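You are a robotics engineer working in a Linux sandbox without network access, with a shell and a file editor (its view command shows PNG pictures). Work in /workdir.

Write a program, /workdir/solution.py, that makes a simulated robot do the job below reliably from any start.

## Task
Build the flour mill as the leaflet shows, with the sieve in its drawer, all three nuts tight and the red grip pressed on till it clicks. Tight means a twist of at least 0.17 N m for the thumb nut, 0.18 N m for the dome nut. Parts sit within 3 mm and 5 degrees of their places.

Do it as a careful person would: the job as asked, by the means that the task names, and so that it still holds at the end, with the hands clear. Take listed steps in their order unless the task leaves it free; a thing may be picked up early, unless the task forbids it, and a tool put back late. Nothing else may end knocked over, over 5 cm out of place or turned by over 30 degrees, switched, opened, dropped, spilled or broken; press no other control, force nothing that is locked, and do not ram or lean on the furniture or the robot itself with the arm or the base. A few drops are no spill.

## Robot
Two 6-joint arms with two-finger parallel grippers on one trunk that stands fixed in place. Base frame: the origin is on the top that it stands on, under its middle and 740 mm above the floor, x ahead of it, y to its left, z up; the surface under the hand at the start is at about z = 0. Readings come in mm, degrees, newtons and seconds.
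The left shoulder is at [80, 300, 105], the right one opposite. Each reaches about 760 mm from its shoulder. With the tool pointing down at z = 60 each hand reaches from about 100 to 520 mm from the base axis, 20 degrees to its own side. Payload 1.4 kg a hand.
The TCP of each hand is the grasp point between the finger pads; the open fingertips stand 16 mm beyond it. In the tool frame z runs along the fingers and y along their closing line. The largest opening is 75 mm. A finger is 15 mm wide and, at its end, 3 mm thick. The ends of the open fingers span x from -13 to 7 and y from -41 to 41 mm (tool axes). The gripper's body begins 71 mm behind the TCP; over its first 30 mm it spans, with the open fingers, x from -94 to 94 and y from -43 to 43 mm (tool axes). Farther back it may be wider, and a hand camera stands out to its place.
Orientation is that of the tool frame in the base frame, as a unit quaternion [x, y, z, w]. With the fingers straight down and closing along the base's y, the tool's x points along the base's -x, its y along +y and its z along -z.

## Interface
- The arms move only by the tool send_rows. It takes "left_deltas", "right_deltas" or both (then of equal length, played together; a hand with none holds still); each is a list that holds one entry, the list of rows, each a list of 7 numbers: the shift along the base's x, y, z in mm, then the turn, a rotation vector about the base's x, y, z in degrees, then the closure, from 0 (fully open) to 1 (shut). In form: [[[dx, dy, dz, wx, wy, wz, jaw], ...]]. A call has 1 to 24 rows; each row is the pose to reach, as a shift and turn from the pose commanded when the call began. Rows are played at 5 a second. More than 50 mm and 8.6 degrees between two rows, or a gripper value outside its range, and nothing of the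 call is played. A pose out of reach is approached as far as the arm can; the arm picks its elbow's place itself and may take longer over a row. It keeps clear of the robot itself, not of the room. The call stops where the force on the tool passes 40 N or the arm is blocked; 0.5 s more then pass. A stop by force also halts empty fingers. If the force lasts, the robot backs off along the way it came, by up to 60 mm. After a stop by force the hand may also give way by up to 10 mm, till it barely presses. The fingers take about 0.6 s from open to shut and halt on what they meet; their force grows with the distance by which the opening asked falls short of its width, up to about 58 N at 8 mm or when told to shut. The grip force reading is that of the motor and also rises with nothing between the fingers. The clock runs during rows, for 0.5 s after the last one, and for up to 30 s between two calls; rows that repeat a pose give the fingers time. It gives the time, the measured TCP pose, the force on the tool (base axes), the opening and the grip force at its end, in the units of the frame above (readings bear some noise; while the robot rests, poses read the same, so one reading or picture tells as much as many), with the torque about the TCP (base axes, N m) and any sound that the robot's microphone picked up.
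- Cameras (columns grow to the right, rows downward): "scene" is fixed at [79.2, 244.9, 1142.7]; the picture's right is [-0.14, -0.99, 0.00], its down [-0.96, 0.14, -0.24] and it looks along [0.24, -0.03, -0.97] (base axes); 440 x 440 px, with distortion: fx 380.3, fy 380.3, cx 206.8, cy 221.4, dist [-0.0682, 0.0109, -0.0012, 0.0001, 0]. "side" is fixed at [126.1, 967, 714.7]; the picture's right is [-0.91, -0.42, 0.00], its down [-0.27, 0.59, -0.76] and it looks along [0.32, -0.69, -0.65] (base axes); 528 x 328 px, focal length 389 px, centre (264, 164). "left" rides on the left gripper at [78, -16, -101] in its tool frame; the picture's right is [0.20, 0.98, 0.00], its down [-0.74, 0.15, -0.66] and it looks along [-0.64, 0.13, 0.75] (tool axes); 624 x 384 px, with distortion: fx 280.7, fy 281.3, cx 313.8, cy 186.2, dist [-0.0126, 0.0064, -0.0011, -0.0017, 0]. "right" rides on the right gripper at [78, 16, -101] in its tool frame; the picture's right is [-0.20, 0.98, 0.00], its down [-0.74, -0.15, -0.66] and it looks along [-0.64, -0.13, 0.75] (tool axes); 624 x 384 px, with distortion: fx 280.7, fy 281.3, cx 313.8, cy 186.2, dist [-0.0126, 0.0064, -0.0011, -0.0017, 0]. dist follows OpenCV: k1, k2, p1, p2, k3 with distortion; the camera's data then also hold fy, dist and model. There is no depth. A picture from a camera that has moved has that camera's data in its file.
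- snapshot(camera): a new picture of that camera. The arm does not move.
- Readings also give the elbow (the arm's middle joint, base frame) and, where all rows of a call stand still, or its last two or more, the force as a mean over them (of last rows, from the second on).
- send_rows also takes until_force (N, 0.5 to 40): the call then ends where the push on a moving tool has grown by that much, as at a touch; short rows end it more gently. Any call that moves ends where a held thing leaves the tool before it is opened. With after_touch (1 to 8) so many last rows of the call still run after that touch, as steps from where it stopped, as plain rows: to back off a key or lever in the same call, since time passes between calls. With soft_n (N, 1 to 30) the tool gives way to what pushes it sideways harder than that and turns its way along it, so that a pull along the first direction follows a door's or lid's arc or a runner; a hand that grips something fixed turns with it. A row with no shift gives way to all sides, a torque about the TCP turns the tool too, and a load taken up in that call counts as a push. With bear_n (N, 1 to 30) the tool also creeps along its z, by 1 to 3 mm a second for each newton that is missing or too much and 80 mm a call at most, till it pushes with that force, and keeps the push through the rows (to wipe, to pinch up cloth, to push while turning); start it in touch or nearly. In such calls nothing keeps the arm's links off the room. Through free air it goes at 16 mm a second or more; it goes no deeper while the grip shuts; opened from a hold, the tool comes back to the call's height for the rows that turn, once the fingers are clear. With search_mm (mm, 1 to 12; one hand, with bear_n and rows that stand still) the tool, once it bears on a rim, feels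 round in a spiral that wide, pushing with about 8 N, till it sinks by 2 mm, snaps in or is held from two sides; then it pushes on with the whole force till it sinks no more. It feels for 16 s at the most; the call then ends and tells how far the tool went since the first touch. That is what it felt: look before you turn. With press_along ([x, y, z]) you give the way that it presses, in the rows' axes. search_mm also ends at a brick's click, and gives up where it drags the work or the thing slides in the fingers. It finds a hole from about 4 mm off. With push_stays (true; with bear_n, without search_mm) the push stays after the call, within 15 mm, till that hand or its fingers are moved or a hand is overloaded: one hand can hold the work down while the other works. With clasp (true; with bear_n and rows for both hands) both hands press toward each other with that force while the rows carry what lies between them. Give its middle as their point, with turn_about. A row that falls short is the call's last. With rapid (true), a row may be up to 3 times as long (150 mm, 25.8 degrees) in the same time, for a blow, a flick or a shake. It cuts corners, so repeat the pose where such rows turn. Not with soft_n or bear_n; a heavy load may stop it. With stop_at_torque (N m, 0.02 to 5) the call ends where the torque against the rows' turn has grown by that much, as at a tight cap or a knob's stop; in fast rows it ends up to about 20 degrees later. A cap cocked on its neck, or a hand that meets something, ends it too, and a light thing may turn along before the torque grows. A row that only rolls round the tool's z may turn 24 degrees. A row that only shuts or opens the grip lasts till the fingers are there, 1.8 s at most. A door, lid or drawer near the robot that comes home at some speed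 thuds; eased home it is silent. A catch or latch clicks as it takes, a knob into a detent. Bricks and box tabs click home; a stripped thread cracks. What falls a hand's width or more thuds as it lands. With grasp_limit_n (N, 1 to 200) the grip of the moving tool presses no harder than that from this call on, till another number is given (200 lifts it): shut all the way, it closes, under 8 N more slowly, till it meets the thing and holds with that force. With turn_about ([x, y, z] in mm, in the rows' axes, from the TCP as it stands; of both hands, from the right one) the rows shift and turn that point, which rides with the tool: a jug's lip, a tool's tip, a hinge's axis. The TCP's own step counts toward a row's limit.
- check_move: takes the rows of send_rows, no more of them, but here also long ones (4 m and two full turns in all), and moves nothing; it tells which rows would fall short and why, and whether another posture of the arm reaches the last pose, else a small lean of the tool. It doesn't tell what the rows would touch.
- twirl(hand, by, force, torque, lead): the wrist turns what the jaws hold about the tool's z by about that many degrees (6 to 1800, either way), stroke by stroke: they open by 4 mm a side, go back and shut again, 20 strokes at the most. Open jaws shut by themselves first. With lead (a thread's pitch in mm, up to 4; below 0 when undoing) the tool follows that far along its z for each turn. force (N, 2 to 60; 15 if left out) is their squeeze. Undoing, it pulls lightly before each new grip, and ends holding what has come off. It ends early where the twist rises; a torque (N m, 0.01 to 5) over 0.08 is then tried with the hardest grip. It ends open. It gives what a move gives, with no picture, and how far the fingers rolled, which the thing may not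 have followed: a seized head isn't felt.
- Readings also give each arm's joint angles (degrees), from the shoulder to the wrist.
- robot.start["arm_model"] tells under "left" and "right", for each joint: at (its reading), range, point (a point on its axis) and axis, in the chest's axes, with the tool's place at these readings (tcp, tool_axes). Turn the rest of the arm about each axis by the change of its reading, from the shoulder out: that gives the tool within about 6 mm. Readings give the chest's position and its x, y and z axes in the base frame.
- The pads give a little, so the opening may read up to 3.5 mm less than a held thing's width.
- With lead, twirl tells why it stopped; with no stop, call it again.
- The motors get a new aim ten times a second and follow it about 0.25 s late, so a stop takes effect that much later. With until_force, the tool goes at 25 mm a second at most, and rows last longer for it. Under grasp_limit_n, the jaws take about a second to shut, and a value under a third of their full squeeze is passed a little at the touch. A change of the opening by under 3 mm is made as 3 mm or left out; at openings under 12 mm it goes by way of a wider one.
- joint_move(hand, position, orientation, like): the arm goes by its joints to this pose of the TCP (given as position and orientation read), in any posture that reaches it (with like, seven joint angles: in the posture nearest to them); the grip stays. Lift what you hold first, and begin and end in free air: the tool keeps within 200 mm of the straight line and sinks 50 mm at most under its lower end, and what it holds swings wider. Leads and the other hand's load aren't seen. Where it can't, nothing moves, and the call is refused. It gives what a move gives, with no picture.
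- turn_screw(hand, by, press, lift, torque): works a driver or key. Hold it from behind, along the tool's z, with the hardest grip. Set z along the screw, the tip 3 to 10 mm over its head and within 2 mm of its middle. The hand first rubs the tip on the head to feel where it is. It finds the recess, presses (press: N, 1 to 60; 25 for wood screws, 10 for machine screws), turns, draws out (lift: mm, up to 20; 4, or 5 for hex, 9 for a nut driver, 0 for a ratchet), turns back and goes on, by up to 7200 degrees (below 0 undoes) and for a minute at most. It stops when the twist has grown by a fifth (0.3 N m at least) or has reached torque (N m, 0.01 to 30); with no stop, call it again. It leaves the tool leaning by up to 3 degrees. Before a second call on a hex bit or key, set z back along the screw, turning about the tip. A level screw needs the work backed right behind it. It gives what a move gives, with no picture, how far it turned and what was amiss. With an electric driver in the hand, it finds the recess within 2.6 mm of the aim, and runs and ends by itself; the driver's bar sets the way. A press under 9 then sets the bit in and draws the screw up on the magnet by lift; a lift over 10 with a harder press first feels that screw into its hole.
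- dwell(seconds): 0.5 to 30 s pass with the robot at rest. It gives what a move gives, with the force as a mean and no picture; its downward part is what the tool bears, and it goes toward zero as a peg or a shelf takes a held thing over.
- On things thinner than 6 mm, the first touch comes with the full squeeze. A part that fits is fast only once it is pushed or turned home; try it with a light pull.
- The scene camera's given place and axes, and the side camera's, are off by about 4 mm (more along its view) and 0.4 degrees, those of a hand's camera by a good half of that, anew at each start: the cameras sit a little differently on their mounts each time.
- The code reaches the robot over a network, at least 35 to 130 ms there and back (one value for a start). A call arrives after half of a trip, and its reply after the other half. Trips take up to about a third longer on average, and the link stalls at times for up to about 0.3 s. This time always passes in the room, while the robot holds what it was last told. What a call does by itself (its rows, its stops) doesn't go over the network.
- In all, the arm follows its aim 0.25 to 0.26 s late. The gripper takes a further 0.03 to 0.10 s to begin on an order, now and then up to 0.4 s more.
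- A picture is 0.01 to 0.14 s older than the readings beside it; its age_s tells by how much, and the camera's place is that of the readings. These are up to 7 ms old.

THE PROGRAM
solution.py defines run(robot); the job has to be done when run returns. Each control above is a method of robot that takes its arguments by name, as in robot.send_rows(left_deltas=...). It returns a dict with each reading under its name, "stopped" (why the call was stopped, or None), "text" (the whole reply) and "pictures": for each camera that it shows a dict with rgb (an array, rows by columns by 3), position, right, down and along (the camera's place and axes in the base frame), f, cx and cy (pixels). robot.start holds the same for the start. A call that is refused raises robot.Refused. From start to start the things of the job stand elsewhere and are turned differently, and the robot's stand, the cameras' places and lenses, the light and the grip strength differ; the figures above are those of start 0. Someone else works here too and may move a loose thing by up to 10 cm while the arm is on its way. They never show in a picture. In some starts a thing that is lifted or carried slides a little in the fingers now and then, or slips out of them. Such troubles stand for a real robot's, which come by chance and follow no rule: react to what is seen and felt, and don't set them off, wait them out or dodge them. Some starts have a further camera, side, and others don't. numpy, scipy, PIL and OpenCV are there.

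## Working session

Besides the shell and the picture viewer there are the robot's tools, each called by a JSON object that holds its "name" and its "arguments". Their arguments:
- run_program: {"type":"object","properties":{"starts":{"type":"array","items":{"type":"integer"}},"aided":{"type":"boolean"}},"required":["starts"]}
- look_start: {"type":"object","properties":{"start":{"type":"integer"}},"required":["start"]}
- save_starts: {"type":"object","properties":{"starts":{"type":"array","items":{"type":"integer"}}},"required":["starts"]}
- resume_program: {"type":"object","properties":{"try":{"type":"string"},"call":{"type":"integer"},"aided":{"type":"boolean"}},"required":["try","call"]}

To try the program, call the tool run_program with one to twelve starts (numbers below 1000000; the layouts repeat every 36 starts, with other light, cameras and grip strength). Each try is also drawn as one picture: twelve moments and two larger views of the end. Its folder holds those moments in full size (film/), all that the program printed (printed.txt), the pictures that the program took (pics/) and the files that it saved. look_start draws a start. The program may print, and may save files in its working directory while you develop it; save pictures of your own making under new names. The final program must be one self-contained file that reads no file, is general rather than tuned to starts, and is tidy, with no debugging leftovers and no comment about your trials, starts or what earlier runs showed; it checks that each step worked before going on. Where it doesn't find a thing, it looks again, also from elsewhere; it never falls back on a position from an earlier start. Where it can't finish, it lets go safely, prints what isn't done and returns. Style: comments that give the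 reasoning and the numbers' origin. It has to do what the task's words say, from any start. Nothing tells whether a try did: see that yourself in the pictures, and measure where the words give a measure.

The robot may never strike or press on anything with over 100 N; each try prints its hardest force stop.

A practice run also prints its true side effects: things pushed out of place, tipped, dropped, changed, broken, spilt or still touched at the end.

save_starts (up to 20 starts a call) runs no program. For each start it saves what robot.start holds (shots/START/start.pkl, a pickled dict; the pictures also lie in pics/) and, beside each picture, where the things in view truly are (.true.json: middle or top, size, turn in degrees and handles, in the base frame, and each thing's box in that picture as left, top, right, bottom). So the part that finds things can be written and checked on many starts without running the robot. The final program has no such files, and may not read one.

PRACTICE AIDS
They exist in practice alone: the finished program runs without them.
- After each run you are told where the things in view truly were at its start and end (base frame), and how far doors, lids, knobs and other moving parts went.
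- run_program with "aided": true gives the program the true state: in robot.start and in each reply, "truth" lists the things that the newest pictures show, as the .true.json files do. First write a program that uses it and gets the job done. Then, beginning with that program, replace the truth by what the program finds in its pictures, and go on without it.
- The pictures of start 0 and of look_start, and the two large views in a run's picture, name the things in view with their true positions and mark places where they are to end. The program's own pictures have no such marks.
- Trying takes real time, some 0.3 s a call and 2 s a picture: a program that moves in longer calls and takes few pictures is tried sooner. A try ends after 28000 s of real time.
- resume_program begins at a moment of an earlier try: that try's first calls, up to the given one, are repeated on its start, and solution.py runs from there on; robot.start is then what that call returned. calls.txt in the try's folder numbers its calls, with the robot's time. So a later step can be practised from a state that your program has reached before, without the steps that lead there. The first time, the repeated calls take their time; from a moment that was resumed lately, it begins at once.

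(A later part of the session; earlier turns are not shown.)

```bash
cd /workdir; cat src/p55_clear.py src/p60_world.py src/p64_survey.py
```

```text
# ----------------------------------------------------------------------------
# Keeping clear of things.
# ----------------------------------------------------------------------------


class Body:
    """Solids with points on their edges, for measuring the gap to another body."""

    def __init__(self, solids, gap=6.0):
        self.solids = [s for s in solids if s.reach > 0 and s.colour]
        self.points = skin(self.solids, gap)
        self.middle = (self.points.min(0) + self.points.max(0)) / 2
        self.reach = norm(self.points - self.middle, axis=1).max()

    def distance(self, points, enough):
        """The least distance of the points from this body, or `enough` if it is more."""
        points = points[np.square(points - self.middle).sum(1) < (self.reach + enough) ** 2]
        for solid in self.solids if len(points) else ():
            near = points[np.square(points - solid.middle).sum(1) < (solid.reach + max(enough, 0)) ** 2]
            if len(near):
                enough = min(enough, solid.distance(near).min())
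        return enough

    def gap(self, T, other, other_T, enough):
        D = inverse(T) @ other_T
        if norm(carry(D, other.middle) - self.middle) > self.reach + other.reach + enough:
            return enough
        enough = self.distance(carry(D, other.points), enough)
        return other.distance(carry(inverse(D), self.points), enough)


@functools.lru_cache(maxsize=None)
def body_of(kind):
    return Body(SHAPES[kind])


@functools.lru_cache(maxsize=None)
def fingers_body(opening):
    return Body([Hull(c, "hand") for side in (-1, 1) for c in finger_corners(side, opening)], 8.0)


# The rails, the motor on the roll axis and the camera on its boom, as the other hand's camera shows them.
PALM = Body([box(-94, 10, -45, 45, -100, -62, "hand"), tube(32, 0, -170, -100, "hand", (-44, 0)),
             box(0, 75, -30, 30, -135, -108, "hand"), box(68, 100, -35, 35, -135, -95, "hand")], 12.0)
LINK_RADIUS = 42.0


def link_points(base, q, first=1):
    """Points along the middles of an arm's links."""
    points = carry(base, linkage(q)[1][first:5])
    return np.vstack([a + np.outer(np.linspace(0, 1, int(norm(b - a) / 25) + 2), b - a)
                      for a, b in zip(points, points[1:])])


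class Space:
    """What one arm has to keep clear of, as things stand now; if `alone`, with the other arm parked."""

    def __init__(self, arm, without=(), more=(), alone=False):
        world = arm.world
        self.arm, self.base = arm, arm.base.pose
        self.bodies = [(body_of(t.kind), t.pose) for t in world.things
                       if t.known and t not in without and not any(map(t.rides_on, [arm.tool, *without]))]
        other = world.other(arm)
        q = other.joints.truly(PARKED[other.side] if alone else other.joints.read)
        T = other.base.pose @ linkage(q)[0]
        self.bodies += [*world.obstacles, *world.clutter, *more, (PALM, T), (fingers_body(round(other.width)), T)]
        self.links = link_points(other.base.pose, q, 0)
        self.middles = np.array([carry(T, body.middle) for body, T in self.bodies])
        self.reaches = np.array([body.reach for body, _ in self.bodies])

    def gap_of(self, body, T, enough):
        near = norm(self.middles - carry(T, body.middle), axis=1) < self.reaches + body.reach + enough
        for i in np.flatnonzero(near):
            enough = body.gap(T, *self.bodies[i], enough)
        return enough

    def gap(self, q, opening, load=(), enough=15.0, tips=True):
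        """The least gap at these joint readings. `load` lists (body, pose in the tool's frame).
        Without `tips` the fingers and the load may be at the table."""
        q = self.arm.joints.truly(q)
        T = self.base @ linkage(q)[0]
        links = link_points(self.base, q)
        for body, at in [(PALM, T), (fingers_body(round(opening)), T)] + [(b, T @ G) for b, G in load]:
            if tips or body is PALM:
                enough = min(enough, carry(at, body.points)[:, 2].min())
            # The palm is allowed 4 mm less, as the big joints' errors act on it by a long lever.
            enough = self.gap_of(body, at, enough + 4) - 4 if body is PALM else self.gap_of(body, at, enough)
        own = np.vstack([self.base[:3, 3] - np.outer((0, 35, 70), UP), links[:9]])
        hand = carry(T, PALM.points[::5])
        enough = min(enough, cdist(hand, np.vstack([own, self.links])).min() - LINK_RADIUS - 10,
                     cdist(links, self.links).min() - 2 * LINK_RADIUS - 10)
        near = cdist(self.middles, links).min(1) < self.reaches + LINK_RADIUS + enough
        for i in np.flatnonzero(near):
            body, at = self.bodies[i]
            enough = body.distance(carry(inverse(at), links), enough + LINK_RADIUS) - LINK_RADIUS
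        return enough

    def free_between(self, q0, q1, margin, opening, load):
        """Is the straight way in joint space clear? The wider a gap, the longer the next stride."""
        speed = np.abs(q1 - q0) @ np.radians([560, 560, 420, 260, 210, 150])  # bounds any point's way
        t = 0.0
        while t < 1:
            gap = self.gap(q0 + t * (q1 - q0), opening, load, 60.0)
            if gap < margin:
                return False
            t += max(10.0, 1.5 * (gap - margin)) / max(speed, 1.0)
        return True

    def route(self, goal, random):
        """Joint readings to go through to the goal: straight if it is near, else over the top."""
        arm = self.arm
        opening, load, start = arm.width, arm.load(), arm.joints.read
        gaps = [self.gap(q, opening, load, 16.0) for q in (start, goal)]
        if gaps[1] < 0:
            raise Trouble("no room for the hand")

        def raised(q, height, inward=0.0):
            T = self.base @ linkage(q)[0]
            out = heading(arm.radial(T[:3, 3]))
            T = shifted(T, UP * height - out * inward)
            for lean in (0, 8, 16, 24, 32, 44)[:3 if arm.keeps_level() else 6]:  # leaning out reaches higher
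                high = arm.joints_for(turned(T, np.cross(out, UP) * lean, T[:3, 3]))
                if joint_room(high) > 2:
                    return high
            return None

        @functools.lru_cache(maxsize=None)
        def free(a, b, margin):
            for end, gap in zip((start, goal), gaps):
                if tuple(end) in (a, b):  # a leg can't be any clearer than its ends
                    margin = min(margin, gap - 2)
            return self.free_between(np.array(a), np.array(b), margin, opening, load)

        ends = [(self.base @ linkage(q)[0])[:3, 3] for q in (start, goal)]
        ways = [[raised(q, max(0, level - end[2]), inward) for q, end in zip((start, goal), ends)]
                for inward in (0, 60) for level in (130, 170, 210, 250, 290, 320)]
        if norm(ends[1] - ends[0]) < 120 or min(end[2] for end in ends) > 100:
            ways.insert(0, [])
        for margin in (14.0, 8.0, 4.0, 1.5):
            for t in random.uniform(0.2, 0.8, 50):
                ways.append([raised(start, random.uniform(10, 200), random.uniform(-40, 100)),
                             raised(start + t * (goal - start), random.uniform(40, 260), random.uniform(-40, 160)),
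                             raised(goal, random.uniform(10, 200), random.uniform(-40, 100))])
            for way in ways:
                way = [start] + [q for q in way if q is not None] + [goal]
                legs = [(tuple(a), tuple(b)) for a, b in zip(way, way[1:])]
                if all(free(*leg, margin) for leg in legs[:1] + legs[:0:-1]):
                    return way[1:]
        raise Trouble("no clear way")
# ----------------------------------------------------------------------------
# The world as the program knows it, and how pictures improve that.
# ----------------------------------------------------------------------------

KIT = ["leaflet", "leaflet", "case", "drawer", "sieve", "rack", "shaft", "pillar", "pillar", "cone", "ring",
       "hopper", "bridge", "thumb nut", "thumb nut", "bush", "spacer", "crank", "dome nut", "grip"]
TALL = ("shaft", "pillar")

# The robot's own fixed parts, as the scene camera shows them: the mast, and the arms' feet and plates.
STAND = [tube(56, 0, 0, 70, "robot"), tube(36, 0, 70, 700, "robot"),
         *(tube(42, 0, 0, 105, "robot", (60, y)) for y in (-300, 300)),
         *(box(24, 98, y - 103, y + 103, 0, 8, "robot") for y in (-300, 300))]
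# The hands keep out of the space behind the left arm, where a counter stands, and off the back wall.
ROOM = [box(-300, -20, 380, 900, 0, 400, "room"), box(695, 750, -800, 800, 0, 600, "room")]


def pose_spread(shifts, turns, about):
    """Nudges of one sigma each, as columns, with the turns taken about a point."""
    return adjoint(pose(about)) @ np.diag([*shifts, *turns])


def lying(kind, shift, turn):
    """The spread of a thing that lies flat on the table."""
    return np.array([shift, shift, 0.05, 0.05, 0.05, 0 if kind in ROUND else turn])


class World:
    def __init__(self, robot):
        self.robot, self.belief = robot, Belief()
        self.random = np.random.default_rng(0)
        self.things = [Thing(self.belief, kind) for kind in KIT]
        racked = [self.the("shaft"), *self.all("pillar")]
        for thing, (_, y) in zip(racked, RACKED):
            thing.put(self.the("rack"), pose((0, y, RACK_FLOOR)), [0.8, 0.8, 0.5, 1, 1, 0])
        self.obstacles = [(Body([solid], 14.0), np.eye(4)) for solid in STAND[:2] + STAND[4:] + ROOM]
        self.arms = {side: Arm(self, side) for side in ARM_BASE}
        self.builder, self.helper = self.arms["left"], self.arms["right"]
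        self.overhead = Frame(self.belief, None, Picture(robot.start["pictures"]["scene"]).reported,
                              [4, 4, 8, 0.5, 0.5, 0.5])
        self.tones, self.seen, self.heard = {}, {}, ""
        self.clutter, self.field = [], None  # strange things, and the part of the table that the kit lay on

    def all(self, kind):
        return [thing for thing in self.things if thing.kind == kind]

    def the(self, kind):
        return self.all(kind)[0]

    def other(self, arm):
        return next(a for a in self.arms.values() if a is not arm)

    def holder(self, thing):
        return next((arm for arm in self.arms.values() if arm.held is thing), None)

    def call(self, name, **arguments):
        try:
            reply = getattr(self.robot, name)(**arguments)
        except self.robot.Refused as refusal:
            raise Trouble(f"{name} was refused: {refusal}") from None
        self.heard += str(reply.get("heard") or "")
        for side, arm in self.arms.items():
            if side + "_position" in reply:
                arm.note(read_pose(reply, side))
                arm.width = float(reply[side + "_gripper_width"])
                arm.force = np.array(reply.get(side + "_mean force", reply[side + "_wrist_force"]), float)
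                arm.torque = np.array(reply[side + "_ft_torque"], float)
        return reply

    def hiders(self, but=None):
        """All that may stand between a camera and a thing."""
        bodies = [(t.solids, t.pose) for t in self.things if t.known and t is not but]
        return bodies + [(hand_solids(round(arm.width, 1)), arm.pose) for arm in self.arms.values()]

    def balance(self, picture, camera, eye):
        """Cameras differ in brightness and colour cast, so colours are judged against the table's."""
        pixels = np.stack(np.meshgrid(*(np.arange(4, n, 12) for n in picture.size)), -1).reshape(-1, 2)
        rays = picture.rays(pixels) @ eye[:3, :3].T
        x, y, _ = (eye[:3, 3] - rays * (eye[2, 3] / np.minimum(rays[:, 2:], -1e-6))).T
        bare = (x > 0) & (x < 500) & (np.abs(y) < 500)
        bare[bare] = cast(self.hiders(), eye[:3, 3], rays[bare])[1] < 0
        if bare.sum() > 60 or camera not in self.tones and bare.any():
            self.tones[camera] = np.median(picture.tone[pixels[bare, 1], pixels[bare, 0]], axis=0)
        picture.table = self.tones.get(camera, np.median(picture.tone, axis=(0, 1)))

    def snapshot(self, arm=None):
        """A picture from an arm's camera, or else from the scene camera."""
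        camera = arm.side if arm else "scene"
        picture = Picture(self.call("snapshot", camera=camera)["pictures"][camera])
        if arm:
            arm.note(picture.reported @ inverse(arm.mount))  # given to more digits than the reading
        self.balance(picture, camera, (arm.eye if arm else self.overhead).pose)
        return picture

    def set_mount(self, arm, picture):
        """The fingers are at a known place in the tool's frame: they show how the camera sits."""
        link = self.belief.link(arm.tool, arm.eye)
        found = fit(picture, arm.eye.pose, hand_solids(round(arm.width, 1)), arm.pose, [],
                    link @ self.belief.cov @ link.T, self.random)
        if found and found.edge > 0.4:
            self.belief.learn(link, found.weight, found.pull)

    def doubt(self, thing):
        """The covariance of what may have happened to a thing unseen: a slide between the fingers,
        a nudge on the table, or a part not being quite down."""
        if self.holder(thing):
            slide = adjoint(inverse(thing.local)) @ pose_spread((3, 0.3, 3), (0.5, 5, 0.5), (0, 0, FINGER_TIP - 4))
            return slide @ slide.T + np.diag(np.square([0, 0, 10 if thing.kind in TALL else 2, 0, 0, 0]))
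        return np.diag(np.square([0.5, 0.5, 4, 2, 2, 0] if thing.parent else lying(thing.kind, 6, 5)))

    def measure(self, picture, eye, thing, wary=False):
        """Fit one thing to a picture and learn from it. True if it was seen, False if it is not
        where it should be, None if it is out of view. When wary, a wider search is made as well."""
        link = self.belief.link(thing, eye)
        cov = link @ self.belief.cov @ link.T
        scene = picture, eye.pose, thing.solids, thing.pose, self.hiders(thing)
        found = fit(*scene, cov, self.random)
        if found is None or found.count < 20:
            return None
        if wary:
            doubt = self.doubt(thing)
            wide = fit(*scene, cov + doubt, self.random)
            if wide and wide.good and wide.count > 0.5 * found.count and wide.score > found.score + 0.06:
                self.belief.cov[thing.rows, thing.rows] += doubt
                found = wide
        self.log_fit(picture, eye, thing, found, wary and found is wide)
        if found.good:
            self.belief.learn(link, found.weight, found.pull)
        return found.good

    def log_fit(self, *details):
        pass

    def look(self, arm, *wanted, extra=2):
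        """Take a picture with a hand's camera and measure the wanted things, after the `extra` others
        that show largest, which steady the estimate. Tells whether all the wanted ones were seen."""
        picture = self.snapshot(arm)
        eye = inverse(arm.eye.pose)
        sizes = {}
        for thing in self.things:
            body = body_of(thing.kind)
            middle = carry(eye @ thing.pose, body.middle)
            near = 0 < middle[2] < 420 and picture.inside(picture.project(middle))
            if thing in wanted or near and thing.known and thing.kind != "leaflet":
                sizes[thing] = body.reach / norm(middle) * (1.0 if thing.solids[0].colour in TONES else 0.2)
        order = sorted(sizes, key=sizes.get, reverse=True)
        spare = [thing for thing in order if thing not in wanted][extra:]
        self.seen = {thing: self.measure(picture, arm.eye, thing, thing in wanted[:1] or thing in wanted and thing.parent)
                     for thing in order if thing not in spare}
        return all(self.seen[thing] for thing in wanted)
# ----------------------------------------------------------------------------
# Looking over the table.
# ----------------------------------------------------------------------------

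# Azimuth and roll of the lookouts. Between them they see each place from two sides or more.
LOOKOUTS = {"right": ((65, 0), (55, -70), (0, 20), (-60, 100)),
            "left": ((-65, 0), (-45, 100), (-10, 0), (50, 0), (70, -100))}


def look_round(world, arm, lookouts):
    """Views from those of the lookouts that the arm can get to."""
    views = []
    for azimuth, roll in lookouts:
        with contextlib.suppress(Trouble):
            arm.go(lookout(azimuth, roll))
            views.append(View(world, arm))
    return views


def tour(world, turn=0):
    """Views from all lookouts, or from others that lie so many degrees aside, and from above."""
    views = []
    for side, lookouts in LOOKOUTS.items():
        arm = world.arms[side]
        views += look_round(world, arm, [(azimuth + turn, roll * (1 - abs(turn) / 40) - 2 * turn)
                                         for azimuth, roll in lookouts])
        arm.park()
    return views + [View(world)]


def rise(arm):
    """From the start pose straight up to above everything, leaning out just as far as that needs."""
    x, y, _ = arm.read[:3, 3]
    arm.follow([solve_joints(inverse(arm.origin) @ pose((x, y, z), ry(-lean) @ FINGERS_DOWN))
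                for z, lean in ((135, 2), (170, 9), (205, 16), (232, 22))] + [lookout(0, 0)])


def make_out(world, views):
    """Find all things in pictures whose cameras may be degrees off. The scene camera is off least, so
    the large things that it shows come first and set the other cameras right."""
    things = [thing for thing in world.things if thing.kind not in TALL]
    if not any(thing.known for thing in things):
        locate(world, views[-1:], [thing for thing in things if thing.kind in LANDMARKS])
    learn_from(world, views, world.things)
    locate(world, views, things)
    learn_from(world, views, world.things)


def survey(world):
    for side, arm in world.arms.items():
        world.set_mount(arm, Picture(world.robot.start["pictures"][side]))
        rise(arm)
    views = []
    for turn in (0, 20, -20):
        views += tour(world, turn)
        make_out(world, views)
        if all(thing.known for thing in world.things):
            break
    missing = [thing.kind for thing in world.things if not thing.known and thing.kind != "leaflet"]
    if missing:
        raise Trouble("not found: " + ", ".join(missing))
    find_clutter(world, views)
    kit = [carry(t.pose, body_of(t.kind).points)[:, :2] for t in world.things if t.kind != "leaflet"]
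    world.field = ConvexHull(np.vstack(kit)).equations


def search(world, thing):
    """Look for a lost thing on the table: first round where it was, then everywhere."""
    last = thing.place
    arm = min(world.arms.values(), key=lambda a: norm(a.origin[:2, 3] - last[:2]))
    nearest = min(world.arms.values(), key=lambda a: norm(a.pose[:2, 3] - last[:2]))
    views = [View(world, nearest)]
    world.other(arm).park()
    azimuth = float(np.clip(arm.radial(last), -75, 75))
    for turn in (None, 0, 20):
        if turn is None:
            views += look_round(world, arm, [(azimuth - 15, 55), (azimuth + 15, -55)]) + [View(world)]
        else:
            views = views + tour(world, turn)
        if learn_from(world, views[-10:], world.things)[thing] > 1 and thing.misses(last) < 2:
            world.note("found", thing.kind, "where it was")
            return True
        locate(world, views, [thing])
        if thing.known:
            learn_from(world, views, [thing])
            world.note("found", thing.kind, thing.place, "moved", round(norm(thing.place[:2] - last[:2])))
            return True
    return False
```

```bash
cd /workdir; cat src/p70_handle.py src/p75_fetch.py
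```

```text
# ----------------------------------------------------------------------------
# Taking hold of things and carrying them.
# ----------------------------------------------------------------------------

# A hold: where the fingertips go in the thing's frame, which way the fingers lean, the width between
# them, and the least, best and greatest lean. The arm reaches the top of the mill only with the hand
# leaning outward, and a part keeps the lean it was picked with; the camera would meet the table
# beyond some 40 degrees.
Hold = collections.namedtuple("Hold", "point yaws width leans")
HOLDS = {
    # The case is turned by its green seat, with a rod passing between the fingers.
    "case": [Hold((0, 0, 75.0), (-24, -12, 0, 12, 24, 156, 168, 180, 192, 204), 69.4, (20, 20, 20))],
    # The inner finger goes into the sieve and clamps its wall to the drawer's front.
    "drawer": [Hold((0, -65.5, 34), (0, 180), 13.0, (-10, 5, 35))],
    "sieve": [Hold((x, 0, 8), (90, -90), 2.0, (0, 15, 45)) for x in (-42.5, 42.5)]
    + [Hold((0, y, 8), (0, 180), 2.0, (0, 15, 45)) for y in (-51.5, 51.5)],
    "shaft": [Hold((0, 0, 66), (0,), 11.4, (15, 25, 55))],
    "cone": [Hold((0, 0, 1.8), (0,), 35.4, (10, 35, 45))],
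    "ring": [Hold((0, 0, 19), (0,), 60.0, (10, 45, 50))],
    "hopper": [Hold((0, y, 36), (0,), 3.5, (10, 30, 45)) for y in (-42.3, 42.3)],
    "pillar": [Hold((0, 0, 57), (0,), 17.0, (10, 30, 45))],
    "bridge": [Hold((0, 0, 1.8), (0, 180), 30.0, (10, 35, 40))],
    "thumb nut": [Hold((0, 0, 2.2), (0,), 24.0, (10, 30, 40))],
    "bush": [Hold((0, 0, 9), (0,), 28.0, (10, 30, 40))],
    "spacer": [Hold((0, 0, 1.8), (0,), 26.0, (10, 30, 40))],
    "crank": [Hold((0, 0, 1.8), (0, 180, -25, 25, 155, 205), 24.0, (10, 35, 40)),
              Hold((CRANK_PIN_X, 0, 12.0), range(0, 360, 30), 8.0, (10, 30, 45))],
    "dome nut": [Hold((0, 0, 2.5), (0,), 25.0, (10, 35, 40))],
    "grip": [Hold((0, 0, 20), (0,), 31.6, (10, 35, 45))],
}
Grasp = collections.namedtuple("Grasp", "pose width cost")  # the tool's pose in the thing's frame


def leaning(point, yaw, lean):
    """The tool's pose with the fingers leaning toward `yaw` and their lowest corner at the point's
    height, set back so that the point's plumb line runs well inside their faces."""
    axes = rz(yaw) @ ry(-lean) @ FINGERS_DOWN
    back = float(np.clip(FINGER_FRONT - lean / 8, 2.8, FINGER_FRONT))
    corners = np.array([(FINGER_FRONT, 0, FINGER_TIP), (-7, 0, FINGER_TIP - 1)]) @ axes.T
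    return pose(point - heading(yaw) * back - np.r_[corners[0, :2], corners[:, 2].min()], axes)


def grasps(kind):
    return [Grasp(leaning(hold.point, yaw, lean), hold.width, abs(lean - hold.leans[1]) / 10)
            for hold in HOLDS[kind] for yaw in hold.yaws for lean in range(hold.leans[0], hold.leans[2] + 1, 5)]


def spins(kind):
    """The turns about its axis that leave a thing looking the same."""
    return range(0, 360, 15) if kind in ROUND else (0, 180) if kind in ("bridge", "sieve") else (0,)


def spun(angle):
    return upright(0, 0, 0, angle)


def lifted(T, height):
    return shifted(T, UP * height)


def opened(width, play):
    return min(FULL_OPENING, width + 2 * play)


def joint_cost(arm, poses):
    """0 for poses that the arm takes with ease, more near the ends of its joints, infinite beyond."""
    qs = [arm.joints_for(T) for T in poses]
    room = min(joint_room(q) for q in qs)
    if room < 3:
        return math.inf, qs
    return max(0, 12 - room) / 4 + (abs(qs[0][5]) + abs(qs[0][4])) / 90, qs


def gap_cost(gap):
    return math.inf if gap < 2.5 else max(0.0, 12 - gap) ** 2 / 20


def cheapest(choices, extra):
    """Of (cost, choice) pairs the one that is cheapest with extra(choice) added, which is slow to find."""
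    best = (math.inf, None)
    for cost, choice in sorted(choices, key=lambda item: item[0]):
        if cost >= best[0]:
            break
        cost += extra(choice)
        if cost < best[0]:
            best = (cost, choice)
    return best


PICK_HEIGHTS = (0, 15, 35, 60)


def plan_pick(space, kind, T, grasp):
    """The cost of taking a thing at T with this grasp, and the spin at which that is."""
    choices = []
    for spin in (spins(kind) if kind in ROUND else (0,)):
        cost, qs = joint_cost(space.arm, [lifted(T @ spun(spin) @ grasp.pose, h) for h in PICK_HEIGHTS])
        choices.append((cost, (spin, qs)))
    opening = opened(grasp.width, 8)
    cost, choice = cheapest(choices, lambda c: gap_cost(min(space.gap(q, opening, tips=False) for q in c[1])))
    return cost, choice and choice[0]


def settle(arm, goal, point, sideways, up=1.0, tries=6):
    """Bring a point of the tool to where it is at the goal pose. The joints stick and then slip by
    about a millimetre, so this takes a few pushes."""
    lag = (arm.aim - arm.read)[:3, 3]
    for attempt in range(tries):
        if norm((arm.aim - arm.read)[:3, 3] - lag) > 7:  # more than friction explains: something is in the way
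            break
        miss = carry(goal, point) - carry(arm.pose, point)
        askew = norm(difference(goal, arm.pose)[3:])
        landed = attempt > 1 and -2 < miss[2] < 0  # the fingertips may be on the table already
        if norm(miss[:2]) < sideways and (abs(miss[2]) < up or landed) and askew < 1.5:
            return True
        # Small turns are left alone: correcting them would set more joints slipping.
        arm.push(goal if askew > 1.0 else shifted(arm.pose, miss * (1.0 if attempt < 3 else 0.7)))
    return False


def reach_for(arm, thing, grasp, spin, heights):
    """Bring the open fingers down round a thing, measuring it again from each of the heights."""
    def goal(height=0.0):
        return lifted(thing.pose @ spun(spin) @ grasp.pose, height)

    world = arm.world
    arm.grip(opened(grasp.width, 8))
    arm.travel(goal(heights[0]))
    if not world.look(arm, thing):
        arm.move(goal(heights[0] - 12))
        # A thing that the search has found at the same place again is there, though it shows badly.
        if not world.look(arm, thing) and not thing.misses(thing.pose):
            raise Lost(thing)
    for height in heights[1:]:
        if arm.move(goal(height), step=10, until_force=14):
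            raise Trouble(f"the fingers met something over the {thing.kind}")
        world.look(arm, thing, extra=1)
    settle(arm, goal(), (FINGER_FRONT, 0, FINGER_TIP), 1.2, 0.7)


def shut_on(arm, thing, grasp, spin=0):
    width = arm.grip(0)
    if abs(width - grasp.width + 1) > min(4, grasp.width * 0.6 + 1) or width < grasp.width / 2:
        arm.grip(opened(grasp.width, 8))
        raise Lost(thing, "is not between the fingers")
    thing.local = thing.local @ spun(spin)
    thing.hand_to(arm.tool)
    arm.held, arm.clasp = thing, width


def take_hold(arm, thing, grasp, spin):
    arm.world.other(arm).park()
    reach_for(arm, thing, grasp, spin, (PICK_HEIGHTS[-1], 22, 3))
    shut_on(arm, thing, grasp, spin)
    centre_in_fingers(arm, thing, grasp)
    arm.world.look(arm, thing, extra=0)


def pick(arm, thing, grasp, spin):
    """Take a thing up from where it stands, and see how it then hangs in the fingers."""
    take_hold(arm, thing, grasp, spin)
    arm.move(lifted(arm.pose, 30), step=10)
    for _ in range(3):
        thing.loosen([0.3, 0.3, 0.3, 1.0, 1.0, 0.5])
        arm.world.look(arm, thing, extra=0)
        if thing.place[2] > 25:
            return
        arm.withdraw(36 - thing.place[2])


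def centre_in_fingers(arm, thing, grasp):
    """Shutting moves the thing to the middle between the fingers and squares it to their faces."""
    belief = thing.belief
    to_thing = adjoint(inverse(thing.local))
    free = to_thing @ np.diag([0.3, 4.0, 0.3, 3.0, 0.5, 3.0])
    belief.cov[thing.rows, thing.rows] += free @ free.T
    link = adjoint(thing.local) @ belief.link(thing, arm.tool)
    miss = difference(inverse(thing.local @ grasp.pose), np.eye(4))
    weight = np.diag(np.array([0, 1 / 0.3, 0, 1 / 0.6, 0, 0 if thing.kind in ROUND else 1 / 0.8]) ** 2)
    if thing.kind in ROUND:  # only its axis is squared, which leans in the tool's frame
        about = np.r_[0, 0, 0, np.cross(thing.local[:3, 2], (0, 1, 0))]
        weight[3, 3] = 0
        weight += np.outer(about, about) / 0.6 ** 2
    belief.learn(link, weight, weight @ miss)


def put_down(arm, thing, T):
    """Stand the held thing on the table at T."""
    world = arm.world

    def goal(height):
        return lifted(T @ inverse(thing.local), height)

    arm.travel(goal(30))
    world.look(arm, thing)
    arm.move(goal(4), step=8)
    arm.push(goal(0), step=3)
    arm.glide(lifted(arm.aim, -5), 3)
    place, yaw = thing.place, yaw_of(thing.pose)
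    arm.release(7)
    thing.put(None, upright(*place[:2], 0, yaw), lying(thing.kind, 2, 3))
    arm.withdraw(45)
    if not world.look(arm, thing):
        raise Lost(thing, "does not stand where it was put")
# ----------------------------------------------------------------------------
# Getting a part into a hand, by way of a free spot if need be.
# ----------------------------------------------------------------------------


def best_pick(space, kind, T, choices):
    """Of (cost, grasp, ...) choices the cheapest for taking a thing at T: its cost, spin and the choice."""
    found = {}

    def extra(n):
        cost, found[n] = plan_pick(space, kind, T, choices[n][1])
        return cost

    cost, n = cheapest([(choice[0], n) for n, choice in enumerate(choices)], extra)
    return (cost, None, None) if n is None else (cost, found[n], choices[n])


def reach_cost(arm, kind, T, grasp):
    """What the joints alone say of a grasp on a thing at T, with a round thing facing the arm."""
    if kind in ROUND:
        T = pose(T[:3, 3], rz(arm.radial(T[:3, 3])))
    return joint_cost(arm, [T @ grasp.pose, lifted(T @ grasp.pose, PICK_HEIGHTS[-1])])[0]


def free_spots(world, thing, reserved):
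    """(cost, pose), best first, for places where the thing would stand well clear of all else. They
    lie where the kit lay, so they are on the table for sure."""
    body, spots = body_of(thing.kind), []
    space = Space(world.builder, [thing], reserved, alone=True)
    for x, y in itertools.product(range(130, 510, 20), range(-400, 620, 20)):
        far = [norm((x, y) - arm.origin[:2, 3]) for arm in (world.builder, world.helper)]
        if min(far) < 185 or far[0] > 570:
            continue
        for yaw in (0,) if thing.kind in ROUND else range(0, 360, 30):
            T = upright(x, y, 0, yaw) @ pose(-body.middle * (1, 1, 0))
            if (carry(T, body.points[::5])[:, :2] @ world.field[:, :2].T + world.field[:, 2]).max() < 5:
                gap = space.gap_of(body, T, 45.0)
                if gap < -body.reach / 3:
                    break
                if gap > 12:
                    spots.append(((45 - gap) / 8 + abs(far[0] - 330) / 100, T))
    return sorted(spots, key=lambda spot: spot[0])


def best_spot(world, thing, carriers, wanted, reserved):
    """Where to put a thing, and by which of the (cost, arm, grasp, ...) carriers, so that the building
    arm can then take it by one of the wanted grasps. Failing that, any spot is a step on the way."""
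    kind, builder, choices = thing.kind, world.builder, []
    spaces = {arm: Space(arm, [thing], alone=True) for arm in world.arms.values()}
    for cost, T in free_spots(world, thing, reserved):
        carrying = sorted((c[0] + reach_cost(c[1], kind, T, c[2]), n) for n, c in enumerate(carriers))
        if carrying[0][0] < math.inf:
            taking = min([40] + [g.cost + reach_cost(builder, kind, T, g) for g in wanted])
            choices += [(cost + more + taking, cost, T, carriers[n]) for more, n in carrying[:3] if more < math.inf]
        if sum(choice[0] < 30 for choice in choices) > 300:
            break
    best = (math.inf, None, None)
    for n, (least, cost, T, carrier) in enumerate(sorted(choices, key=lambda choice: choice[0])[:400]):
        if best[0] < least + n / 10:  # the longer the search, the more it settles for
            break
        putting, spin = plan_pick(spaces[carrier[1]], kind, T, carrier[2])
        cost += carrier[0] + putting
        if cost < best[0]:
            cost += min(40, best_pick(spaces[builder], kind, T, [(g.cost, g) for g in wanted])[0])
            best = (cost, T @ spun(spin), carrier) if cost < best[0] else best
    if best[1] is None:
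        raise Trouble(f"no free spot for the {kind}")
    world.note("spot", kind, best[2][1].side, best[1][:2, 3], round(yaw_of(best[1])), round(best[0], 1))
    return best[1:]


def relay(world, thing, wanted, reserved=()):
    """Move a thing to a free spot, with either arm."""
    carriers = []
    for arm in world.arms.values():
        space, choices = Space(arm, [thing], alone=True), [(g.cost / 2, g) for g in grasps(thing.kind)]
        for _ in range(4):
            cost, spin, choice = best_pick(space, thing.kind, thing.pose, choices)
            if choice:
                carriers.append((cost + 2 * (arm is not world.builder), arm, choice[1], spin))
                # The next ones should differ, so that they serve at other spots.
                choices = [c for c in choices if norm(difference(c[1].pose, choice[1].pose)) > 12]
    if not carriers:
        raise Trouble(f"neither hand gets at the {thing.kind}")
    T, (_, arm, grasp, spin) = best_spot(world, thing, carriers, wanted, reserved)
    pick(arm, thing, grasp, spin)
    put_down(arm, thing, T)


def grasp_of(arm):
    """The grasp that an arm truly has on what it holds."""
    return Grasp(inverse(arm.held.local), arm.clasp, 0)


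def set_aside(arm):
    thing = arm.held
    put_down(arm, thing, best_spot(arm.world, thing, [(0, arm, grasp_of(arm))], [], ())[0])


def ways_to_take(world, thing, plan):
    """The cheapest way to take a thing by a grasp that also serves at its goal, as (cost, arm, spin,
    grasp), and the grasps that would serve the building arm. plan(space, grasp) tells that cost."""
    ways, wanted = [], []
    for arm in (world.builder, world.helper):
        space = Space(arm, [thing], alone=True)
        choices = [(g.cost + plan(space, g), g) for g in grasps(thing.kind)]
        cost, spin, choice = best_pick(space, thing.kind, thing.pose, choices)
        ways.append((cost + 2 * (arm is not world.builder), arm, spin, choice and choice[1]))
        if arm is world.builder:
            wanted = [g._replace(cost=cost) for cost, g in sorted(choices, key=lambda c: c[0])[:8] if cost < math.inf]
    return min(ways, key=lambda way: way[0]), wanted


def fetch(world, thing, plan):
    """Get a thing into a hand, by a grasp that also serves at its goal. Returns that arm."""
    arm = world.holder(thing)
    if arm and plan(Space(arm, [thing]), grasp_of(arm)) < math.inf:
        return arm
    if arm:
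        set_aside(arm)
    for relays in range(3):
        (cost, arm, spin, grasp), wanted = ways_to_take(world, thing, plan)
        world.note("way", thing.kind, round(cost, 1), arm.side, grasp and round(180 - lean_of(grasp.pose)), [round(g.cost, 1) for g in wanted[:1]])
        # A grasp that is very cramped where the thing lies is worse than moving the thing once.
        if cost < (wanted[0].cost + 12 if wanted and not relays else math.inf):
            pick(arm, thing, grasp, spin)
            return arm
        if not wanted:
            break
        relay(world, thing, wanted)
    raise Trouble(f"no grasp takes the {thing.kind} to its place")
```

```bash
cd /workdir; cat src/p80_fit.py src/p82_drawer.py
```

```text
# ----------------------------------------------------------------------------
# Lowering parts into their places.
# ----------------------------------------------------------------------------

# A seat: the height of a part's foot when it is home and its place there, in the frame of what it goes
# on; the heights at which that foot meets something that it has to slip over or into; how far above
# the seat it may be let go; and for a nut how far it has to be screwed down, and the thread's pitch.
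Seat = collections.namedtuple("Seat", "kind z gates x y on drop thread pitch", defaults=(0, 0, "case", 0, 0, 0))
SHAFT_FOOT = 64.8
SHAFT_TOP, SHOULDER_TOP = SHAFT_FOOT + SHAFT_LENGTH, SHAFT_FOOT + 103
SIEVE_SEAT = Seat("sieve", 24, (46,), y=-8.5, on="drawer", drop=20)
CRANK_SEAT = Seat("crank", SHOULDER_TOP + 9, (SHAFT_TOP,))
DOME_SEAT = Seat("dome nut", SHOULDER_TOP + 20, (SHAFT_TOP,), thread=8, pitch=1.25)
GRIP_SEAT = Seat("grip", 10, (CRANK_PIN_TOP,), x=CRANK_PIN_X, on="crank", thread=2)
NUT_SEATS = [Seat("thumb nut", 156, (ROD_TOP,), x=x, thread=6, pitch=1.0) for x in (ROD_X, -ROD_X)]
STACK = [
    Seat("shaft", SHAFT_FOOT, (BEARING_TOP,)),
    Seat("cone", 86.8, (SHAFT_TOP, SHOULDER_TOP), drop=32),
    Seat("ring", DECK, (SHAFT_TOP, 81.3), drop=2),
    Seat("hopper", 94, (SHAFT_TOP, 102)),
    *(Seat("pillar", DECK, (ROD_TOP,), x=x, drop=16) for x in (ROD_X, -ROD_X)),
    Seat("bridge", 146, (SHAFT_TOP, ROD_TOP)),
    *NUT_SEATS,
    Seat("bush", 147, (SHAFT_TOP, SHOULDER_TOP, 156)),
    Seat("spacer", SHOULDER_TOP, (SHAFT_TOP,)),
    CRANK_SEAT, DOME_SEAT, GRIP_SEAT,
]


def seated(seat, spin=0.0, above=0.0):
    return upright(seat.x, seat.y, seat.z + above, spin)


def plan_put(space, seat, base, grasp, turns):
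    """The cost of lowering a part with this grasp onto a base at that pose, at the best of the
    (cost, spin) turns; then that spin and the height of letting go."""
    if seat is CRANK_SEAT and abs(grasp.pose[0, 3]) > CRANK_PIN_X / 2:  # held by its pin, it sags
        return math.inf, None, None
    T, top = base @ seated(seat, 0, seat.thread), seat.gates[0] - seat.z - seat.thread + 16
    heights = np.r_[np.arange(top, seat.drop + 8, -16), np.arange(seat.drop, -1, -2 if seat.drop < 30 else -4)]
    choices = [(cost + joint_cost(space.arm, [lifted(T @ spun(spin) @ grasp.pose, h) for h in (top, 0)])[0], spin)
               for cost, spin in turns]
    lowest = {}

    def extra(spin):
        best, least = math.inf, 15.0
        for h in heights:
            # Seated, the fingertips are close over the part below: judge from 3 mm higher.
            q = space.arm.joints_for(lifted(T @ spun(spin) @ grasp.pose, h + 3))
            least = min(least, space.gap(q, opened(grasp.width, 3)) if q is not None else 0)
            if gap_cost(least) == math.inf:
                break
            if h <= seat.drop and gap_cost(least) + h / 6 < best:
                best, lowest[spin] = gap_cost(least) + h / 6, h
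        return best

    cost, spin = cheapest(choices, extra)
    return cost, spin, lowest.get(spin)


def feel_in(arm, point, along, width, twist=0.0):
    """Bear lightly one way and sweep a spiral across it: a part goes in where it passes its hole.
    The joints' friction takes up the first 3 mm or so of the spiral's radius."""
    centre, about = arm.aim, carry(arm.aim, point)
    across = np.linalg.svd(along[None])[2][1:]
    aims = []
    for k in range(int(22 * width)):
        aim = turned(centre, UP * twist * math.sin(k / 2), about)
        aims.append(arm.pressing(shifted(aim, heading(45 * k)[:2] @ across * (1.5 + k / 4)), point, along * 1.0))
    arm.send([between(centre, aims[0], 0.5), *aims, centre])


def lower(arm, thing, seat, spin, release):
    """Thread the held part down to its seat, or to so far above it."""
    world = arm.world
    base, shaft = world.the(seat.on), world.the("shaft")
    end, guides = seat.z + seat.thread + release, [base]
    if SHAFT_TOP in seat.gates:  # the shaft leans by up to a degree in the play of its bearing
        shaft.put(base, seated(STACK[0]), [0.2, 0.2, 0.3, 0.7, 0.7, 0])
        guides.append(shaft)

    def place(z, gate):
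        T = base.pose @ upright(seat.x, seat.y, z, spin)
        return pose(carry(shaft.pose, UP * (z - SHAFT_FOOT)), T[:3, :3]) if gate in (SHAFT_TOP, SHOULDER_TOP) else T

    def goal(z, gate):
        return place(z, gate) @ inverse(thing.local)

    def look(*wanted):
        thing.loosen([0.1, 0.1, 0.1, 0.3, 0.3, 0.2])
        world.look(arm, thing, *wanted)
        return any(world.seen[guide] is not False for guide in wanted)

    def enter(gate):
        """A part that stands on the rim sinks by 2 or 3 mm too, as the fingers and the wrist give."""
        passed = max(gate - 6, (gate + end) / 2 - 0.5)
        for attempt in range(3):
            if threaded(world, thing, seat, passed):
                return True
            if attempt:
                arm.move(goal(gate + 6, gate), step=6)
            elif not descend(gate + 5, gate):
                return False
            look(*guides[:1 + (gate == SHAFT_TOP)])
            settle(arm, goal(gate + 2.5, gate), thing.local[:3, 3], 0.6, 1.5)
            world.note("aligned", difference(thing.pose, place(gate, gate)))
            arm.glide(lifted(arm.aim, -4.5 - min(9, gate - end + 2)), 1.5)
            world.note("sank to", difference(thing.pose, place(gate, gate)))
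            if not threaded(world, thing, seat, passed):
                feel_in(arm, thing.local[:3, 3], -UP, 1 + attempt / 3, 0 if thing.kind in ROUND else 2)
                world.note("felt", difference(thing.pose, place(gate, gate)))
        return threaded(world, thing, seat, passed)

    def descend(z, gate):
        if not threaded(world, thing, seat, z + 1):
            arm.push(goal(z, gate), step=5, until_force=7)
        return threaded(world, thing, seat, z + 4.5)

    if not threaded(world, thing, seat, seat.gates[0]):
        arm.travel(goal(seat.gates[0] + 16, None))
        if not look(*guides):
            arm.tool.loosen(3 * SLACK)
            if not look(*guides):
                raise Lost(base)
        settle(arm, goal(seat.gates[0] + 10, seat.gates[0]), thing.local[:3, 3], 4, 5, tries=2)
    if all(map(enter, seat.gates)) and descend(end + 1, seat.gates[-1]):
        short = (goal(end, seat.gates[-1]) - arm.pose)[2, 3]
        arm.glide(lifted(arm.aim, short - (0 if release else 3)), 3)
        look(base)
        world.note("end", difference(thing.pose, place(end, seat.gates[-1])))
        if norm((thing.pose - place(end, seat.gates[-1]))[:2, 3]) < 4.5:
            return
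    arm.move(lifted(arm.pose, 10), step=5)
    arm.move(goal(seat.gates[0] + 16, None), step=8)
    thing.loosen([1, 1, 1, 3, 3, 1])
    arm.tool.loosen(2 * SLACK)
    raise Trouble(f"the {thing.kind} does not go on")


def threaded(world, thing, seat, below):
    """Is the part over its seat, with its foot below that height?"""
    x, y, z = carry(inverse(world.the(seat.on).pose), thing.place)
    return math.hypot(x - seat.x, y - seat.y) < 8 and seat.z - 12 < z < below


def let_go(arm, thing, seat, spin):
    """Open the fingers and see that the part is down on its seat, or on its thread."""
    world = arm.world
    base = world.the(seat.on)
    thing.hand_to(base)
    left, rest = thing.local, seated(seat, spin, seat.thread)
    arm.release(4)

    def expect():
        if seat is CRANK_SEAT:  # its weight tips it in the play of its hole
            thing.put(base, rest @ pose(UP, ry(8)), [1.5, 1.5, 0.7, 2, 2, 4])
        else:
            play = 1.2 if seat.gates == (SHAFT_TOP,) else 0.4
            thing.put(base, rest, [play, play, 1.2, 0.7, 0.7, 0 if thing.kind in ROUND else 1.0])

    expect()
    seen = False
    for height in (10, max(25, seat.gates[0] - left[2, 3])):
        arm.withdraw(height)
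        seen = seen or world.look(arm, thing, base) or world.seen[thing]
    off = difference(thing.local, rest)
    world.note("seated", seen, off)
    if not seen and search(world, thing):
        raise Trouble(f"the {thing.kind} has fallen off")
    if not seen:  # it was on its way down and is not on the table: its neighbours hide it
        expect()
        thing.known = True
    elif off[2] > 4 if seat is CRANK_SEAT else off[2] > 2.6 or norm(off[3:5]) > 4:
        raise Trouble(f"the {thing.kind} is not down")


def bring(world, thing, seat, turns=None):
    """Take a part and lower it to its seat at one of the (cost, spin) turns. Returns the arm and spin."""
    base = world.the(seat.on)
    turns = turns or [(0, spin) for spin in spins(thing.kind)]

    def plan(space, grasp):
        return plan_put(space, seat, base.pose, grasp, turns)[0]

    arm = world.holder(thing)
    if threaded(world, thing, seat, seat.gates[0]):  # an earlier attempt has left it part way down
        if not arm:
            (cost, arm, spin, grasp), _ = ways_to_take(world, thing, lambda *_: 0)
            if cost == math.inf:
                raise Trouble(f"neither hand gets at the {thing.kind}")
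            take_hold(arm, thing, grasp, spin)
        spin, release = yaw_of(inverse(base.pose) @ thing.pose), seat.drop
        spin = spin - wrap(spin, 180) if thing.kind in TWO_FOLD else spin
    else:
        arm = fetch(world, thing, plan)
        cost, spin, release = plan_put(Space(arm, [thing]), seat, base.pose, grasp_of(arm), turns)
        if cost == math.inf:
            raise Trouble(f"the {thing.kind} has shifted too far in the fingers")
    try:
        lower(arm, thing, seat, spin, release)
    except Lost as lost:
        if lost.thing is not thing or not threaded(world, thing, seat, seat.gates[0]):
            raise  # else it has only slid down to where it belongs
    return arm, spin


def fit_part(world, thing, seat, turns=None):
    arm, spin = bring(world, thing, seat, turns)
    let_go(arm, thing, seat, spin)
# ----------------------------------------------------------------------------
# The drawer. It is carried in as far as the fingers fit under the case's top
# plate, and then pushed home by its knob.
# ----------------------------------------------------------------------------

DRAWER_OUT, DRAWER_LET_GO = 135.0, 34.0  # how far it stands out: clear of the case's foot, and at the end
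DRAWER_FOOT, DRAWER_LIFT = 12.0, 1.2  # it has 4 mm of room above it, and may as well touch below
LEDGE, MOUTH = 121.5, 112.0  # here its back is over the case's foot but short of its top, and at its walls


def in_lane(out, above=DRAWER_LIFT):
    return pose((0, -out, DRAWER_FOOT + above))


def behind_knob(grasp, out):
    """The pose, in the case's frame, of shut fingers that touch the knob of a drawer that is so far out."""
    return in_lane(out, 0) @ shifted(grasp.pose, (0, -27.5, -16))


def lane_poses(grasp):
    """The tool's poses, in the case's frame, all through putting the drawer in."""
    return ([in_lane(DRAWER_OUT, above) @ grasp.pose for above in (25, DRAWER_LIFT)]
            + [in_lane(out) @ grasp.pose for out in (85, DRAWER_LET_GO)]
            + [in_lane(DRAWER_LET_GO, 35) @ grasp.pose, behind_knob(grasp, DRAWER_LET_GO + 10), behind_knob(grasp, 0)])


def plan_lane(space, case, grasp):
    cost, qs = joint_cost(space.arm, [case @ T for T in lane_poses(grasp)])
    if cost == math.inf:
        return cost
    return cost + gap_cost(min(space.gap(q, opening) for q, opening in zip(qs, (13, 13, 13, 21, 21, 0, 0))))


def slide_in(arm):
    """Carry the held drawer into the case."""
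    world = arm.world
    case, drawer = world.the("case"), world.the("drawer")

    def goal(out, above=DRAWER_LIFT):
        return case.pose @ in_lane(out, above) @ inverse(drawer.local)

    def out():
        return -carry(inverse(case.pose), drawer.place)[1]

    def look():
        drawer.loosen([0.2, 0.2, 0.2, 0.4, 0.4, 0.4])
        case.loosen(lying("case", 0.3, 0.2))
        world.look(arm, drawer, case)
        if world.seen[case] is False and not world.look(arm, case):
            raise Lost(case)
        world.note("drawer", difference(drawer.pose, case.pose @ in_lane(0)))

    arm.travel(goal(DRAWER_OUT, 25))
    look()
    for attempt in range(4):
        back = carry(drawer.local, (0, 50, 0))
        settle(arm, goal(LEDGE + 4, 9), back, 2.5, 2.5)
        look()
        settle(arm, goal(LEDGE, 6), back, 1.2, 2)
        settle(arm, goal(LEDGE, 0.5), back, 0.8, 1)
        world.note("ledge", difference(drawer.pose, case.pose @ in_lane(0, 0)))
        arm.glide(shifted(arm.aim, case.pose[:3, 1] * (out() - MOUTH + 12)), 2)
        if out() > MOUTH - 5:
            feel_in(arm, back, case.pose[:3, 1], 1 + attempt / 3)
        if out() < MOUTH - 5:
            break
        arm.move(goal(DRAWER_OUT, 9), step=6)
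    else:
        raise Trouble("the drawer does not go into the case")
    for stop in (80, 55, DRAWER_LET_GO):
        arm.push(goal(stop), step=5, until_force=8)
        look()
    if out() > DRAWER_LET_GO + 20:
        raise Trouble("the drawer sticks")
    arm.glide(lifted(arm.aim, -5), 2)
    stands = out()
    arm.release(4)
    drawer.put(case, in_lane(stands, 0), [0.8, 2, 0.3, 0.3, 0.3, 0.8])
    arm.withdraw(35)


def push_home(world):
    arm, case, drawer = world.builder, world.the("case"), world.the("drawer")
    space = Space(arm, [drawer], alone=True)
    grasp = cheapest([(g.cost, g) for g in grasps("drawer")], lambda g: plan_lane(space, case.pose, g))[1]
    if grasp is None:
        raise Trouble("no room to push the drawer")
    world.helper.park()
    arm.grip(0)
    for force in (3.5, 4.5, 6):  # the case itself slides at about 8 N
        arm.travel(case.pose @ behind_knob(grasp, 10 - drawer.local[1, 3]))
        arm.move(case.pose @ behind_knob(grasp, 0), step=4)
        arm.glide(arm.pressing(arm.aim, UP * 8, case.pose[:3, 1] * force), 4)
        arm.move(case.pose @ behind_knob(grasp, 10), step=8)
        arm.withdraw(20)
        drawer.put(case, in_lane(0, 0), [0.8, 3, 0.3, 0.3, 0.3, 0.5])
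        case.loosen(lying("case", 1, 0.5))
        seen = world.look(arm, drawer, case)
        world.note("home", seen, difference(drawer.local, in_lane(0, 0)))
        if seen and drawer.local[1, 3] > -1.5:
            return
    raise Trouble("the drawer does not shut")


def fit_drawer(world):
    case, drawer = world.the("case"), world.the("drawer")
    if drawer.parent is not case:
        if not world.holder(drawer):
            make_site(world)
        slide_in(fetch(world, drawer, lambda space, g: plan_lane(space, case.pose, g)))
    push_home(world)
```

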